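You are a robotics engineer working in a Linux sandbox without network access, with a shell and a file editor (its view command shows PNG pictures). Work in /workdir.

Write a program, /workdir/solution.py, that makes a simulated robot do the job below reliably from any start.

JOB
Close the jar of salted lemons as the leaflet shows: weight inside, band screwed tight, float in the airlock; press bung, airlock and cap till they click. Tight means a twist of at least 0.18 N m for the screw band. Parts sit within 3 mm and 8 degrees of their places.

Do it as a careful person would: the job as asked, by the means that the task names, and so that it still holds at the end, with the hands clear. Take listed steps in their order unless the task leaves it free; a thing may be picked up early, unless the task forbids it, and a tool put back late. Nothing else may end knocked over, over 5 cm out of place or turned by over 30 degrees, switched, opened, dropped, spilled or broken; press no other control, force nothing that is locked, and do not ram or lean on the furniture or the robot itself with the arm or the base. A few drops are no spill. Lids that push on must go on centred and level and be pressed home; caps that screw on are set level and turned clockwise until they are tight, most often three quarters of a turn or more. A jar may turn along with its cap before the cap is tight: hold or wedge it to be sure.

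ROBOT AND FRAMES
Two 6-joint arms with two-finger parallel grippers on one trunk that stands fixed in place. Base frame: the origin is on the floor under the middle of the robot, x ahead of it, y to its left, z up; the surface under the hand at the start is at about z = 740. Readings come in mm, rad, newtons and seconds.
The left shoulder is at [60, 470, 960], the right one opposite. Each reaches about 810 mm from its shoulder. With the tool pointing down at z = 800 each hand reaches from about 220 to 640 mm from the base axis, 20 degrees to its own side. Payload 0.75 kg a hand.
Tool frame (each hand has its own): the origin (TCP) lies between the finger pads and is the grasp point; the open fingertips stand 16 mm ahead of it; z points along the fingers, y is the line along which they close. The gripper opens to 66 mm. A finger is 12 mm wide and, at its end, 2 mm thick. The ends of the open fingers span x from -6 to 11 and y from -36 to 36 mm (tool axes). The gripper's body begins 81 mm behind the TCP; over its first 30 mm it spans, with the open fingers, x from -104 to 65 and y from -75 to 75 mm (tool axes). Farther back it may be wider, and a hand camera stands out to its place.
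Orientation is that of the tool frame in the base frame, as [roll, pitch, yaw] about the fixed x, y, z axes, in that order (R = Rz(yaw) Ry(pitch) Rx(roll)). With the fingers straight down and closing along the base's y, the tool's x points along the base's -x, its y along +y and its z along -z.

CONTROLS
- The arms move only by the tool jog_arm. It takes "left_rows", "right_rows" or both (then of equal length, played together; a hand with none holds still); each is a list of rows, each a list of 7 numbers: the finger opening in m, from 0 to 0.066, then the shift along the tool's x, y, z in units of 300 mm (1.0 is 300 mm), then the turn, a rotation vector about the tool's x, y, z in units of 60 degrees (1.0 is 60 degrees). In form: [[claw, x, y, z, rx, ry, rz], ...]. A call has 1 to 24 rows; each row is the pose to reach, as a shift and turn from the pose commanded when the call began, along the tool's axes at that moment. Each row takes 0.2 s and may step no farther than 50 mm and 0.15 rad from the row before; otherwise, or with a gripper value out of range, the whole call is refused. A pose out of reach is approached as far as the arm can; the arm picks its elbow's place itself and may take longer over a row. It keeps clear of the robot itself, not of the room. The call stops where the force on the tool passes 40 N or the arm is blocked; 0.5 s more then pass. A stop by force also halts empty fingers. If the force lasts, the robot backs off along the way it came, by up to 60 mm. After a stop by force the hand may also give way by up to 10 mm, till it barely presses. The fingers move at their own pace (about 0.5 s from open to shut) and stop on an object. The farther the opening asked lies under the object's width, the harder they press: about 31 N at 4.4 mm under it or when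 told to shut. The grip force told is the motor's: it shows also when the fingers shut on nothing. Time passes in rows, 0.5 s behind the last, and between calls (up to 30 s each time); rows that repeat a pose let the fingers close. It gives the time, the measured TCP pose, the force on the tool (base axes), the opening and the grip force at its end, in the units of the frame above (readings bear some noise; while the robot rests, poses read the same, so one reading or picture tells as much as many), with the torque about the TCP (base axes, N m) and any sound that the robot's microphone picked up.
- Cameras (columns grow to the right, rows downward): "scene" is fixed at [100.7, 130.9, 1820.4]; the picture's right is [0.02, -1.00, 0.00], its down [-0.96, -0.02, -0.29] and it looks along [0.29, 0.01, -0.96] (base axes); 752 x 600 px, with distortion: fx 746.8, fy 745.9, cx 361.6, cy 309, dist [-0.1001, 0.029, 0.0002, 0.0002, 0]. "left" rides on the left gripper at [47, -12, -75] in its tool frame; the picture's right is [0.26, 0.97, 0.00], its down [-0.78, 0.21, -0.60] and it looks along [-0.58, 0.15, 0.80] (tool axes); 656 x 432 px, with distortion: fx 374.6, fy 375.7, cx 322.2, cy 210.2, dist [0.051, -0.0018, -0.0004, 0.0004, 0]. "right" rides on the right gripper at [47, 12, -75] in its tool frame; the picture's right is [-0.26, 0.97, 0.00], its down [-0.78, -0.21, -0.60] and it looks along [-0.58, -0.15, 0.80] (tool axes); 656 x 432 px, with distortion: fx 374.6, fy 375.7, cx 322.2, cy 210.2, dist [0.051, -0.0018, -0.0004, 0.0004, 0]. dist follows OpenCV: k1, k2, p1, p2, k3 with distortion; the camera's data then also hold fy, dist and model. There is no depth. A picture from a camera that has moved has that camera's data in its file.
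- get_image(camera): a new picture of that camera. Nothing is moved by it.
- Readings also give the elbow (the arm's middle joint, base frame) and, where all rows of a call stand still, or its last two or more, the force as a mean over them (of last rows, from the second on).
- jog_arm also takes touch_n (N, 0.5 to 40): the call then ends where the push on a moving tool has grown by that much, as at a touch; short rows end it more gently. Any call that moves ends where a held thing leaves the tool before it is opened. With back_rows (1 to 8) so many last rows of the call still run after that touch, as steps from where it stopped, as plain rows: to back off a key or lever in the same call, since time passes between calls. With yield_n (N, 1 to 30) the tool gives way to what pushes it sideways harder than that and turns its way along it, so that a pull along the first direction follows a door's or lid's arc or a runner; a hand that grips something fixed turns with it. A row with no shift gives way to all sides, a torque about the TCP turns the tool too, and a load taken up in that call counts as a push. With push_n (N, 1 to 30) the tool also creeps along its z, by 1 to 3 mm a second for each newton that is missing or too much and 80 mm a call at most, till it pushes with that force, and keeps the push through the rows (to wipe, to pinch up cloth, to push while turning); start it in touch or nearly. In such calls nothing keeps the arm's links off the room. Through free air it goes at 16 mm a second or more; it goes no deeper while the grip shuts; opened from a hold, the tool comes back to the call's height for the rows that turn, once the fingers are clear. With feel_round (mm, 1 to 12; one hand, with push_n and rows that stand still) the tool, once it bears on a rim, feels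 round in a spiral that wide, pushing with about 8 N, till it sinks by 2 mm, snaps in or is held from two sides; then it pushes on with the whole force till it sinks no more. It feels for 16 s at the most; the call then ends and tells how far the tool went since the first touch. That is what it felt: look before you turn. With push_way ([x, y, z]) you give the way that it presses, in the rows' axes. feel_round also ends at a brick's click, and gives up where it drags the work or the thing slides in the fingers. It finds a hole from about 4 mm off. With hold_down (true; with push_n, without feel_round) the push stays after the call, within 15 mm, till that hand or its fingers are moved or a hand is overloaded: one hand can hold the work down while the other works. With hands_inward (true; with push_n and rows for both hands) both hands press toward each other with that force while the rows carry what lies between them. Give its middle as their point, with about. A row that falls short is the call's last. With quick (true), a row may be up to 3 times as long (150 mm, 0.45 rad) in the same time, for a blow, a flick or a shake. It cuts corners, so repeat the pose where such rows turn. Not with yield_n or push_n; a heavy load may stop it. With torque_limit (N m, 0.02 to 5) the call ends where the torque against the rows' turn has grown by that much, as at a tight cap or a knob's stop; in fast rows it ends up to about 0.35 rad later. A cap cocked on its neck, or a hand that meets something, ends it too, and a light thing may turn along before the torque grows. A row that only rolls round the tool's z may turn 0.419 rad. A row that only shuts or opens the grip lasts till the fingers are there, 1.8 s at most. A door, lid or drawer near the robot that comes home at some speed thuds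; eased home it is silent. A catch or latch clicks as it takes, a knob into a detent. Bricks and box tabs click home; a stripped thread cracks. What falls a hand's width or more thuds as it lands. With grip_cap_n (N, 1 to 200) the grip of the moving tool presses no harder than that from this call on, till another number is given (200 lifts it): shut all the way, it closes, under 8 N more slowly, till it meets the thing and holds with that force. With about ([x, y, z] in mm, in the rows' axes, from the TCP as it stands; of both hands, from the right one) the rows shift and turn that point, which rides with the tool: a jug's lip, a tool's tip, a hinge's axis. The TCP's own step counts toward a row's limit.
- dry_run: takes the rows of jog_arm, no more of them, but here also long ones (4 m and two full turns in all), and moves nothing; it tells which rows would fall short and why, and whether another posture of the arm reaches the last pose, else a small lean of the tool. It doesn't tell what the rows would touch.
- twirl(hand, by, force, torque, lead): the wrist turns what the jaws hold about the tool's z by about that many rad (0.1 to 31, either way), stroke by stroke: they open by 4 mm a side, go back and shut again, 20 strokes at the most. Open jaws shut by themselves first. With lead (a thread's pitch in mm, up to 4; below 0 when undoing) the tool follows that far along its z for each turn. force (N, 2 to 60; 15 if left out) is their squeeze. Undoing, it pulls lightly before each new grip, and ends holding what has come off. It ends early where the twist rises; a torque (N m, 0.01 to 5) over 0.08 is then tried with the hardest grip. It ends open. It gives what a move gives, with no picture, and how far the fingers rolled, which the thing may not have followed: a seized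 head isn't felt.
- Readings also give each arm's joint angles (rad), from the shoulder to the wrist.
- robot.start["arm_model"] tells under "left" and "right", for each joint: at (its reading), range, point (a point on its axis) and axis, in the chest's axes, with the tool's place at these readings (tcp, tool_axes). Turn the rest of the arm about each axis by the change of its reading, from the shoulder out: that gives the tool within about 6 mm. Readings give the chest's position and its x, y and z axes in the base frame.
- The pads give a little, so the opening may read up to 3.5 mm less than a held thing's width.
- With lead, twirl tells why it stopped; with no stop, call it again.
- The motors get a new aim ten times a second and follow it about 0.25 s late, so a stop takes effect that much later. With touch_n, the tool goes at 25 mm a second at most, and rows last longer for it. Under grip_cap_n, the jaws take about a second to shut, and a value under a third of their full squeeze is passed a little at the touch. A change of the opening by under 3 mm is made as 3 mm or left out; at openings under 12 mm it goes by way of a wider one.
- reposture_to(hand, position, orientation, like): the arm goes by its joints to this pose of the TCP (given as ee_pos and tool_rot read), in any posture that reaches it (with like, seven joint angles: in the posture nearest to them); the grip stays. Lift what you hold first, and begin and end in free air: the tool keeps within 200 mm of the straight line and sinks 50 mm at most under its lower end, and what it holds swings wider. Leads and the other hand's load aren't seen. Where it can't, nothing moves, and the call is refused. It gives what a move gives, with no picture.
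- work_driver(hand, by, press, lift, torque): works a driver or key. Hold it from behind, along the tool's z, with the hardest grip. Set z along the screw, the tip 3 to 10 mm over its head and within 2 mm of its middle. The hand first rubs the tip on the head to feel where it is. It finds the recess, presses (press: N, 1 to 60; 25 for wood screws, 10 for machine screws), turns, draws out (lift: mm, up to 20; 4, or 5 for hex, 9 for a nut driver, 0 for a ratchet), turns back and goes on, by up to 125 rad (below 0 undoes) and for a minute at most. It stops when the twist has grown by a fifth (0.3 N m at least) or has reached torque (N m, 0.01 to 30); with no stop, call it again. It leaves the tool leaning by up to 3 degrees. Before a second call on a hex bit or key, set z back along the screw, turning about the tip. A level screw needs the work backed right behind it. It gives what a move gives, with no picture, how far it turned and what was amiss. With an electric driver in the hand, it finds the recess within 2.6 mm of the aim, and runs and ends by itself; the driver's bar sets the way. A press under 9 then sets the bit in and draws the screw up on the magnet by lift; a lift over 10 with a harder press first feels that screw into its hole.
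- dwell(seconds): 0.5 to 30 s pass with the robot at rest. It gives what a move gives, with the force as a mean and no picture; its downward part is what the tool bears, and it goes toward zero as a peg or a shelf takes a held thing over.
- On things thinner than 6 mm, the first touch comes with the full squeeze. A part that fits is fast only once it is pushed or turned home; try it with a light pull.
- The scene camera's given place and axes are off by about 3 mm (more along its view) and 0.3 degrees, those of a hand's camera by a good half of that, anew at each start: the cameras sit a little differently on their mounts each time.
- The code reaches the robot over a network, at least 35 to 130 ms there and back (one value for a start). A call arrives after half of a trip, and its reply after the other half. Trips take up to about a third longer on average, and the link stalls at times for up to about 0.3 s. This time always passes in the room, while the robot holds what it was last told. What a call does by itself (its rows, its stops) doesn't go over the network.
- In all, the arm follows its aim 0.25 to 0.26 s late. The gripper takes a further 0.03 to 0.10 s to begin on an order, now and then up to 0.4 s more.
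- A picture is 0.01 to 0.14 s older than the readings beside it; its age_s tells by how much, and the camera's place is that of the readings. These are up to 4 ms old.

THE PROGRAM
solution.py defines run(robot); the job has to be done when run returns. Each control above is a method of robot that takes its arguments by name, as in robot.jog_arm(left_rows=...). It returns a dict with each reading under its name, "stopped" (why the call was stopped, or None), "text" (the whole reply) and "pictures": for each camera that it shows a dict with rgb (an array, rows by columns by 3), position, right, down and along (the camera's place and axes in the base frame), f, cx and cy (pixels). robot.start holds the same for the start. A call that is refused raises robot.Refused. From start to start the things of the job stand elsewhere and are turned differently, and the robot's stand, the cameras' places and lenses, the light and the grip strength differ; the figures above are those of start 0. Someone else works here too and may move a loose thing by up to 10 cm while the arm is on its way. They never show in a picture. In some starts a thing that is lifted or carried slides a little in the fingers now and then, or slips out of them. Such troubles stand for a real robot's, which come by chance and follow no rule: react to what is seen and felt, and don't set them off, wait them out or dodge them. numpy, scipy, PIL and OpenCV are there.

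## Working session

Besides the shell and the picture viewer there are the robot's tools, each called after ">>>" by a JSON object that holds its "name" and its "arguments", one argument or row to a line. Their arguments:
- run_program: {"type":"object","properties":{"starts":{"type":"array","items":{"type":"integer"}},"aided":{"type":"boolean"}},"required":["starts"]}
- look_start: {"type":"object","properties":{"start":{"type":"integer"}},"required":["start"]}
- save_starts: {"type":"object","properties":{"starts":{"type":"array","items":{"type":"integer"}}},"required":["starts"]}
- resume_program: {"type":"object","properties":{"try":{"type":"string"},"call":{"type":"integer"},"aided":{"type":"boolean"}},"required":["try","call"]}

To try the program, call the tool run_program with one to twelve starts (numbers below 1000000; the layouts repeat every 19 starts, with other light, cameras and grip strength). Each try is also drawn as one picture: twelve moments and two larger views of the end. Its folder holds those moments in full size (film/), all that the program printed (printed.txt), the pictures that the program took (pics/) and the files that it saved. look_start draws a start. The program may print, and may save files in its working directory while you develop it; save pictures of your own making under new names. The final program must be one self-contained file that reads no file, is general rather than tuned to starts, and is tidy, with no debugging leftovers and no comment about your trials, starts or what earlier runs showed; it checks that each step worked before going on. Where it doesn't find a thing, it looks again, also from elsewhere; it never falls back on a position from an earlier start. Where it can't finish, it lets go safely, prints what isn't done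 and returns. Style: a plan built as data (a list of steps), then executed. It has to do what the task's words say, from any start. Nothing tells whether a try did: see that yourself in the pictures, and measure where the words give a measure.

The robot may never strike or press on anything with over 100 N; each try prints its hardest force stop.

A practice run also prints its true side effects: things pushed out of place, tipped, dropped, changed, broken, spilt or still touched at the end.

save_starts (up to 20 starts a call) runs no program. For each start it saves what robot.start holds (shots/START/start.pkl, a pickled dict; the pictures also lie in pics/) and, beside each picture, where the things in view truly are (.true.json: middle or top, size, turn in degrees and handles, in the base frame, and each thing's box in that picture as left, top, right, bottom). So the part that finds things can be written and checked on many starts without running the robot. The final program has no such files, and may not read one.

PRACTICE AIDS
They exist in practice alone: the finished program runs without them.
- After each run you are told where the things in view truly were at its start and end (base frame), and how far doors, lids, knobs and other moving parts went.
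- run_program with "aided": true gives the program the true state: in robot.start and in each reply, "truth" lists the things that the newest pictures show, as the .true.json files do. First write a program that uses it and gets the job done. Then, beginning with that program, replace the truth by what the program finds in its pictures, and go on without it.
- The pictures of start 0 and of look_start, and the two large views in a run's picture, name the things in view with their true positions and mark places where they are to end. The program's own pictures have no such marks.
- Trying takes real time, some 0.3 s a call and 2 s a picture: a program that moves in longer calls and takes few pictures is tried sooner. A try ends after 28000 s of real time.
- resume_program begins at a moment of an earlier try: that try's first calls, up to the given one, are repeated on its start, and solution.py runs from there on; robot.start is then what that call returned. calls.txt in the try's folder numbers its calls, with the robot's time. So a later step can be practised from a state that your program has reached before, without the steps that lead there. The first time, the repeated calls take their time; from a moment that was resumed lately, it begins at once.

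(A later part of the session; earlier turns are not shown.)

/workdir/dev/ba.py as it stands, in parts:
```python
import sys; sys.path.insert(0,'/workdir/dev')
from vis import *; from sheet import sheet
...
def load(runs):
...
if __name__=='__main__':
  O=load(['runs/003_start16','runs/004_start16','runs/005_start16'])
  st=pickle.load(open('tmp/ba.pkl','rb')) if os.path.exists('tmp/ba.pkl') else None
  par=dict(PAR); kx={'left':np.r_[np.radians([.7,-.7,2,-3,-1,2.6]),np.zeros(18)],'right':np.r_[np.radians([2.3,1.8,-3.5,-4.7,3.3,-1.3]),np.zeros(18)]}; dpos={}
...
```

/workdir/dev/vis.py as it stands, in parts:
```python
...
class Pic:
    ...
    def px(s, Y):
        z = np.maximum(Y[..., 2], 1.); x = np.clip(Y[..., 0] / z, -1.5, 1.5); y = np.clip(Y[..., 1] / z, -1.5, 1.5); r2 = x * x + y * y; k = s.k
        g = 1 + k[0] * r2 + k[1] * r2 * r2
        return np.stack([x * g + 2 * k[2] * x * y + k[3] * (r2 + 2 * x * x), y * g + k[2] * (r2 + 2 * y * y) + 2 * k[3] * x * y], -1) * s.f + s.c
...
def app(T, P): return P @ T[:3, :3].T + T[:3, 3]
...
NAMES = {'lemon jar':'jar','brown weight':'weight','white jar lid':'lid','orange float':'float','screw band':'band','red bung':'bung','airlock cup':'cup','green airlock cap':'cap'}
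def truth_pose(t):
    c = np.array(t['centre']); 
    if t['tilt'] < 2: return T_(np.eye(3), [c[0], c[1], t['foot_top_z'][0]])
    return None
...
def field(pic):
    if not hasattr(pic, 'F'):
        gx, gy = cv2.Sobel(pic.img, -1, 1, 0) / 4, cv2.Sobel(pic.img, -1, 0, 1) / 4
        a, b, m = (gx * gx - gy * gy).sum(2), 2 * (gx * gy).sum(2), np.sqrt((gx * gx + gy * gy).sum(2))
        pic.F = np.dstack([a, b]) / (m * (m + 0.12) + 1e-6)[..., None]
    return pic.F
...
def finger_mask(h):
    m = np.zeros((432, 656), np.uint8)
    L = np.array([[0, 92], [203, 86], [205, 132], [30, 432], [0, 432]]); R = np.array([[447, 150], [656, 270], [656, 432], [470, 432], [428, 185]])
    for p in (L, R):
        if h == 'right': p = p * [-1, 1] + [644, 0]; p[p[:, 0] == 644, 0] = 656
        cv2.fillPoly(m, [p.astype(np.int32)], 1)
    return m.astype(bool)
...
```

View /workdir/tmp/a.png

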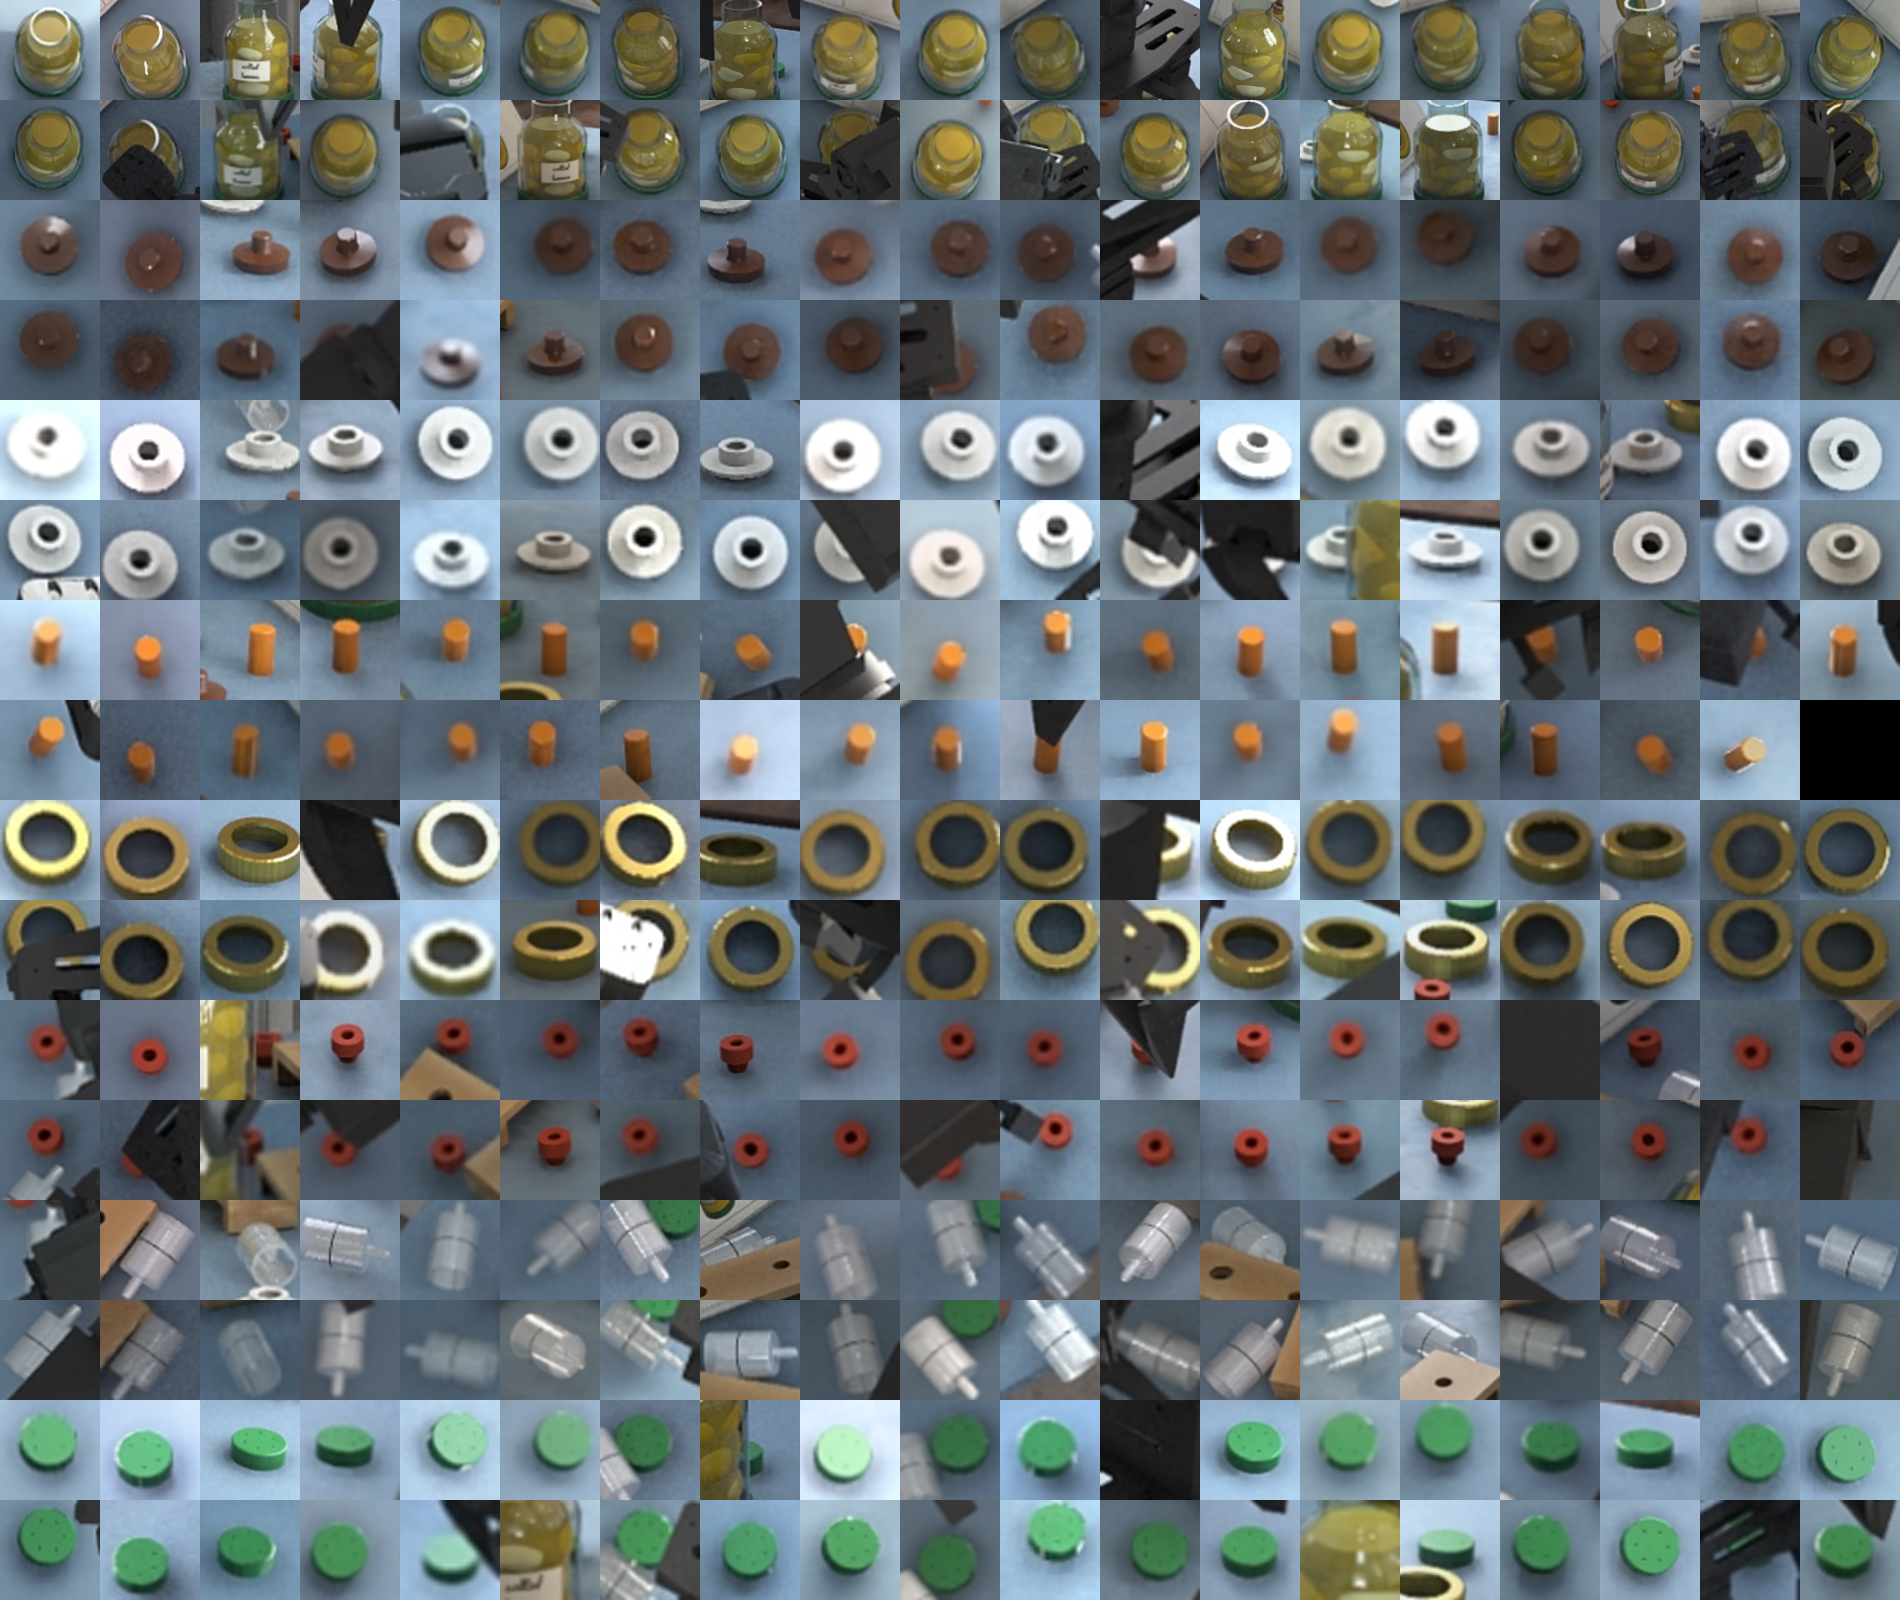

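```bash
cd /workdir; cat > dev/an23.py <<'E'
import sys; sys.path.insert(0,'/workdir/dev')
from ba import *
O=load(['runs/003_start16','runs/004_start16','runs/005_start16']); st=pickle.load(open('tmp/ba.pkl','rb')); C={}
for o,D in zip(O,st['D']):
    pic=Pic(o['raw']); m=finger_mask(o['h'])
    for t in o['truth']:
        n=NAMES.get(t['name'])
        if not n: continue
        c=np.array(t['centre']); Y=app(inv(D),c[None]); u=pic.px(Y)[0]; k=max(t['size'])*1.3*pic.f[0]/Y[0,2]*(1.15 if n=='jar' else 1)
        if Y[0,2]<50 or not(k/2.6<u[0]<656-k/2.6 and k/2.6<u[1]<432-k/2.6) or m[int(u[1]),int(u[0])]: continue
        d=D[:3,3]-c; el=np.degrees(np.arcsin(d[2]/np.linalg.norm(d))); C.setdefault(n,[]).append((k,el,pic,u))
rows=[]
for n in ('weight','lid','band','bung','float','cap','cup','jar'):
    v=C[n]; pick=[max(v,key=lambda a:a[0]*np.exp(-((a[1]-e)/18)**2)) for e in((25,55) if n not in('cup','jar') else (20,40,55,75))]
    for k,el,pic,u in pick:
        im=cv2.resize(cv2.getRectSubPix(pic.rgb,(int(k),int(k)),tuple(map(float,u))),(380,380),interpolation=cv2.INTER_CUBIC)[::-1,::-1,::-1].copy(); im=((im/255.)**.8*255).astype(np.uint8); cv2.putText(im,f'{n} el{el:.0f} {k:.0f}px',(3,15),0,.5,(0,255,255)); rows.append(im)
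cv2.imwrite('tmp/a.png',np.vstack([np.hstack(rows[i:i+5]) for i in range(0,20,5)]))
E
python3 dev/an23.py >/dev/null
```

```text
(no output)
```

View /workdir/tmp/a.png

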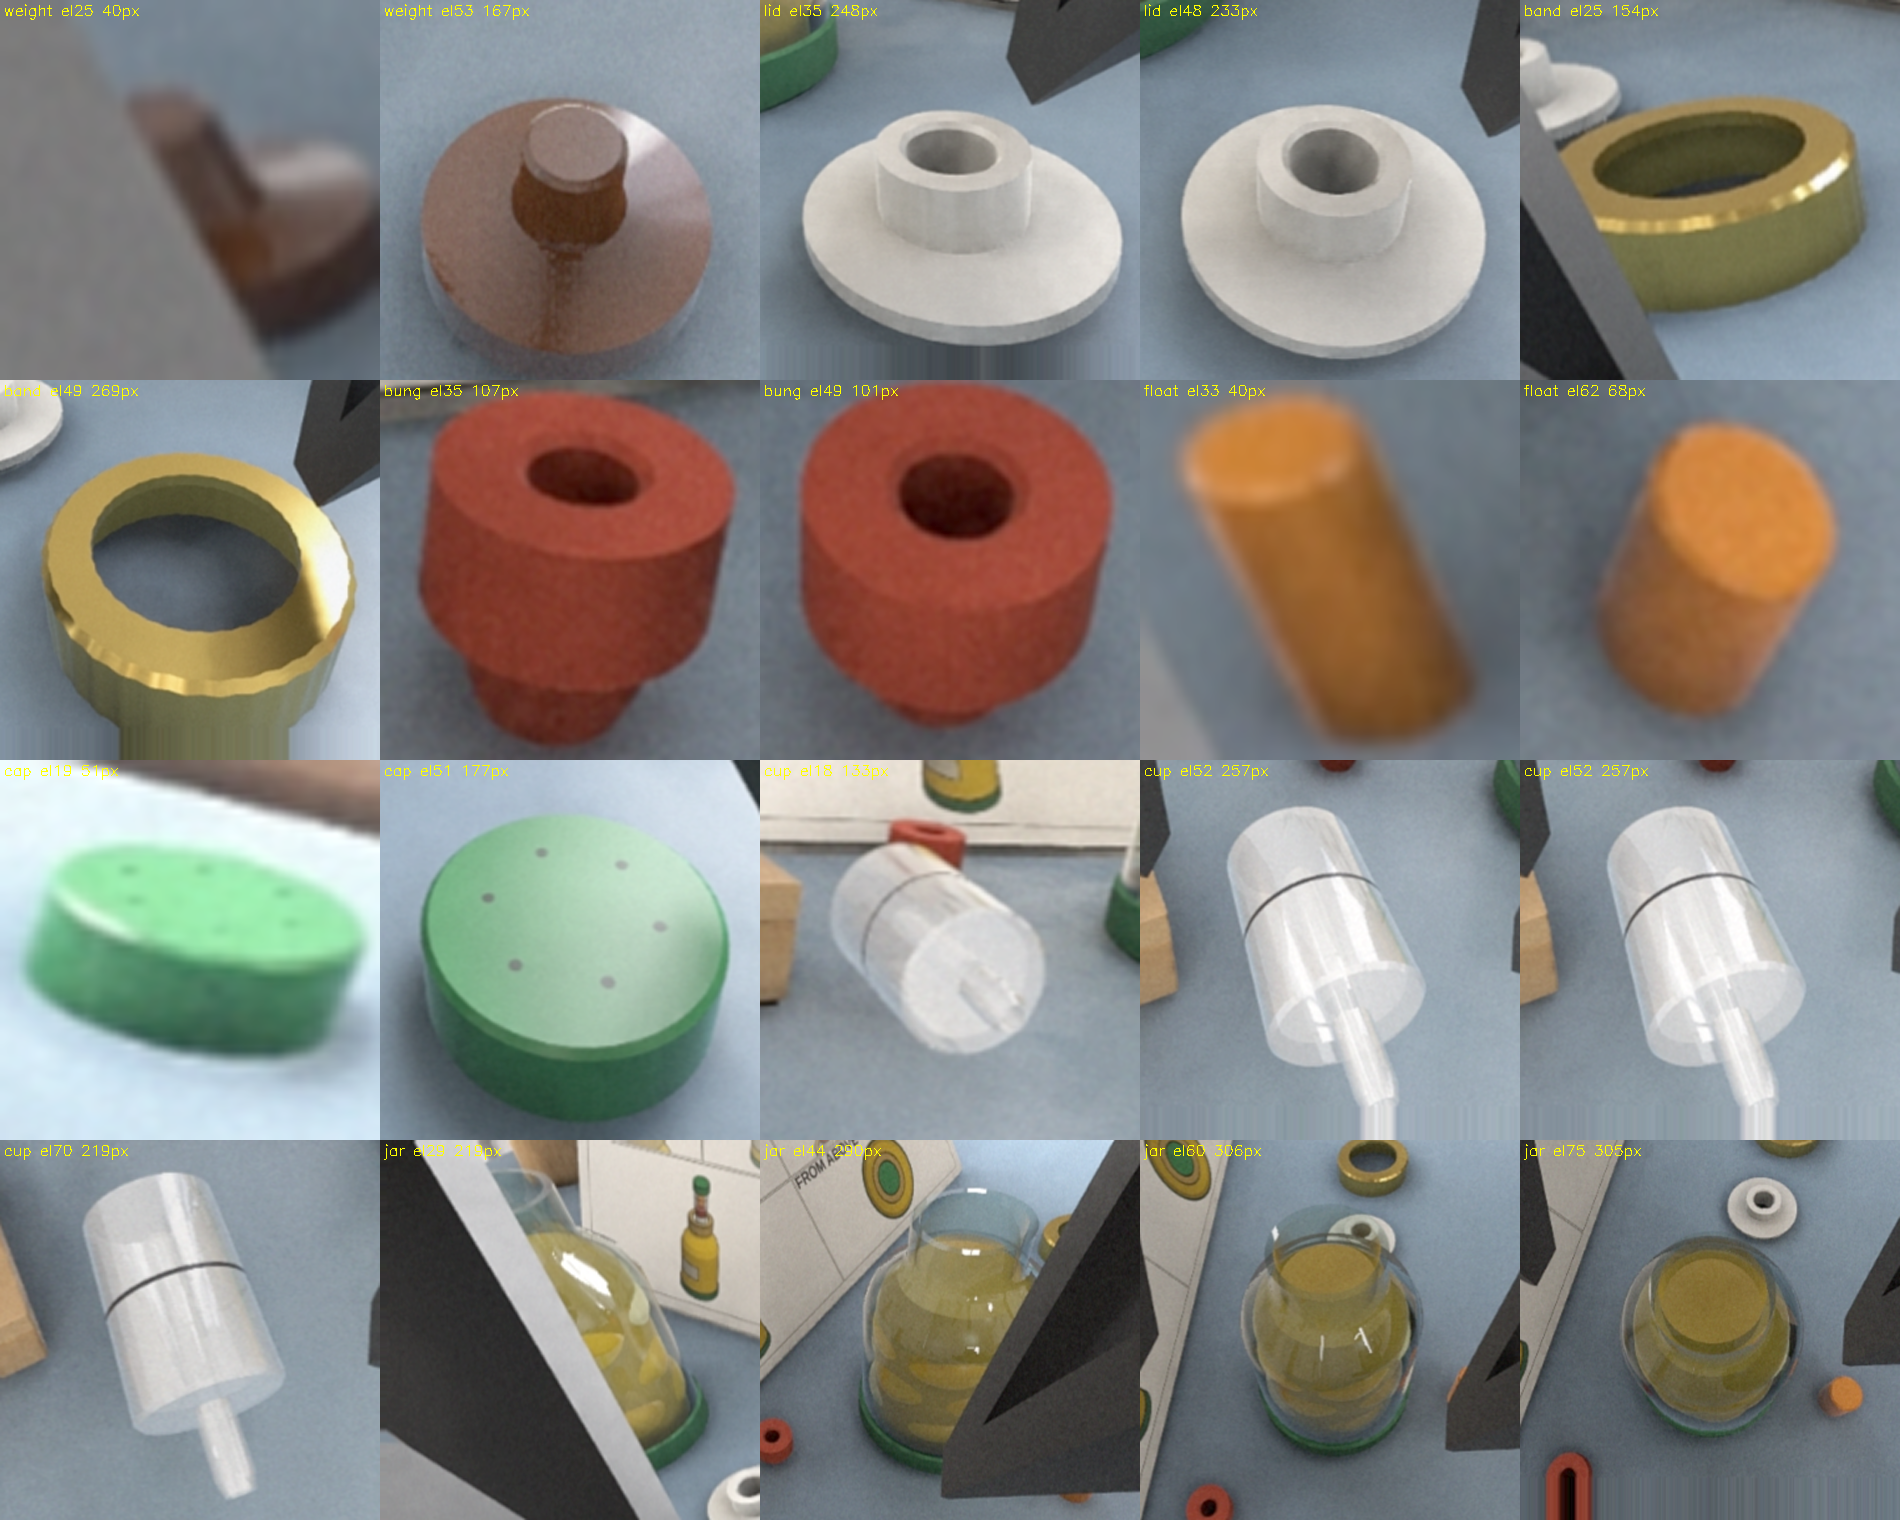

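```bash
cd /workdir; cat > dev/an24.py <<'E'
import sys; sys.path.insert(0,'/workdir/dev')
from ba import *
O=load(['runs/003_start16','runs/004_start16','runs/005_start16']); st=pickle.load(open('tmp/ba.pkl','rb'))
EXT=dict(weight=(24,26,.2),lid=(29,24,.2),bung=(15,24,.2),float=(12,36,.2),cap=(23,16,.2),band=(33,21,.2),jar=(52,142,.6),cup=(20,66,.3))
acc={n:[0,0] for n in EXT}
cupT=None
def cupT_(x): return T_(Rz(x[2])@Ry(np.pi/2),[x[0],x[1],756])@T_(np.eye(3),[0,0,-31])
for o,D in zip(O,st['D']):
    pic=Pic(o['raw']); m=finger_mask(o['h']); F=field(pic)*~m[...,None]; V=(~m).astype(np.float32)
    for t in o['truth']:
        n=NAMES.get(t['name'])
        if not n: continue
        c=np.array(t['centre']); Y=app(inv(D),c[None]); u=pic.px(Y)[0]; d=np.linalg.norm(Y)
        if Y[0,2]<50 or d>(420 if n=='jar' else 300) or not(0<u[0]<656 and 0<u[1]<432): continue
        if n=='cup': T=cupT_([c[0],c[1],np.radians(-9)])
        else: T=truth_pose(t); T[:2,3]+=st['dpos'].get((n,)+tuple(np.round(c[:2])),0)
        R,Z,s=EXT[n]; r,z=np.meshgrid(np.arange(.5,R,s),np.arange(-3,Z,s)); Tc=inv(D)@T
        for a in np.arange(36)*np.pi/18+np.random.rand():
            P=np.stack([r*np.cos(a),r*np.sin(a),z],-1); Y=app(Tc,P); u=pic.px(Y); tt=pic.px(Y+.2*Tc[:3,:3]@[-np.sin(a),np.cos(a),0])-u; L=np.linalg.norm(tt,axis=-1); tt/=L[...,None]
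            u=u.astype(np.float32); f=cv2.remap(F,u[...,0],u[...,1],1); v=cv2.remap(V,u[...,0],u[...,1],1)*L**2
            acc[n][0]=acc[n][0]+v*(f[...,0]*(tt[...,1]**2-tt[...,0]**2)-2*f[...,1]*tt[...,0]*tt[...,1]); acc[n][1]=acc[n][1]+v
ims=[]
for n,(R,Z,s) in EXT.items():
    A=acc[n][0]/(acc[n][1]+1e-6); A=np.clip(A,0,None); pk=(A==cv2.dilate(A,np.ones((7,7))))&(A>A.max()*.25)
    print(n,[(round(.5+j*s,1),round(-3+i*s,1),round(float(A[i,j]),2)) for i,j in zip(*np.where(pk))])
    k=min(480/A.shape[0],470/A.shape[1]); im=cv2.resize((A/A.max()*255).astype(np.uint8),None,fx=k,fy=k)[::-1]; c=np.zeros((490,475),np.uint8); c[:im.shape[0],:im.shape[1]]=im; cv2.putText(c,n,(400,480),0,.6,255); ims.append(c)
cv2.imwrite('tmp/a.png',np.vstack([np.hstack(ims[:4]),np.hstack(ims[4:])]))
E
python3 dev/an24.py | sed 's/np.float64//g' | tail -8
```

```text
left [[  0.26  -0.77  -0.58  47.  ]
 [  0.97   0.21   0.15 -12.08]
 [  0.    -0.6    0.8  -74.57]
 [  0.     0.     0.     1.  ]] [0.36 0.33 0.26]
right [[ -0.26  -0.78  -0.58  46.83]
 [  0.97  -0.2   -0.15  13.15]
 [  0.    -0.6    0.8  -74.31]
 [  0.     0.     0.     1.  ]] [0.54 0.48 0.2 ]Traceback (most recent call last):
  File "/workdir/dev/an24.py", line 16, in <module>
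    else: T=truth_pose(t); T[:2,3]+=st['dpos'].get((n,)+tuple(np.round(c[:2])),0)
                           ~^^^^^^
TypeError: 'NoneType' object is not subscriptable
```

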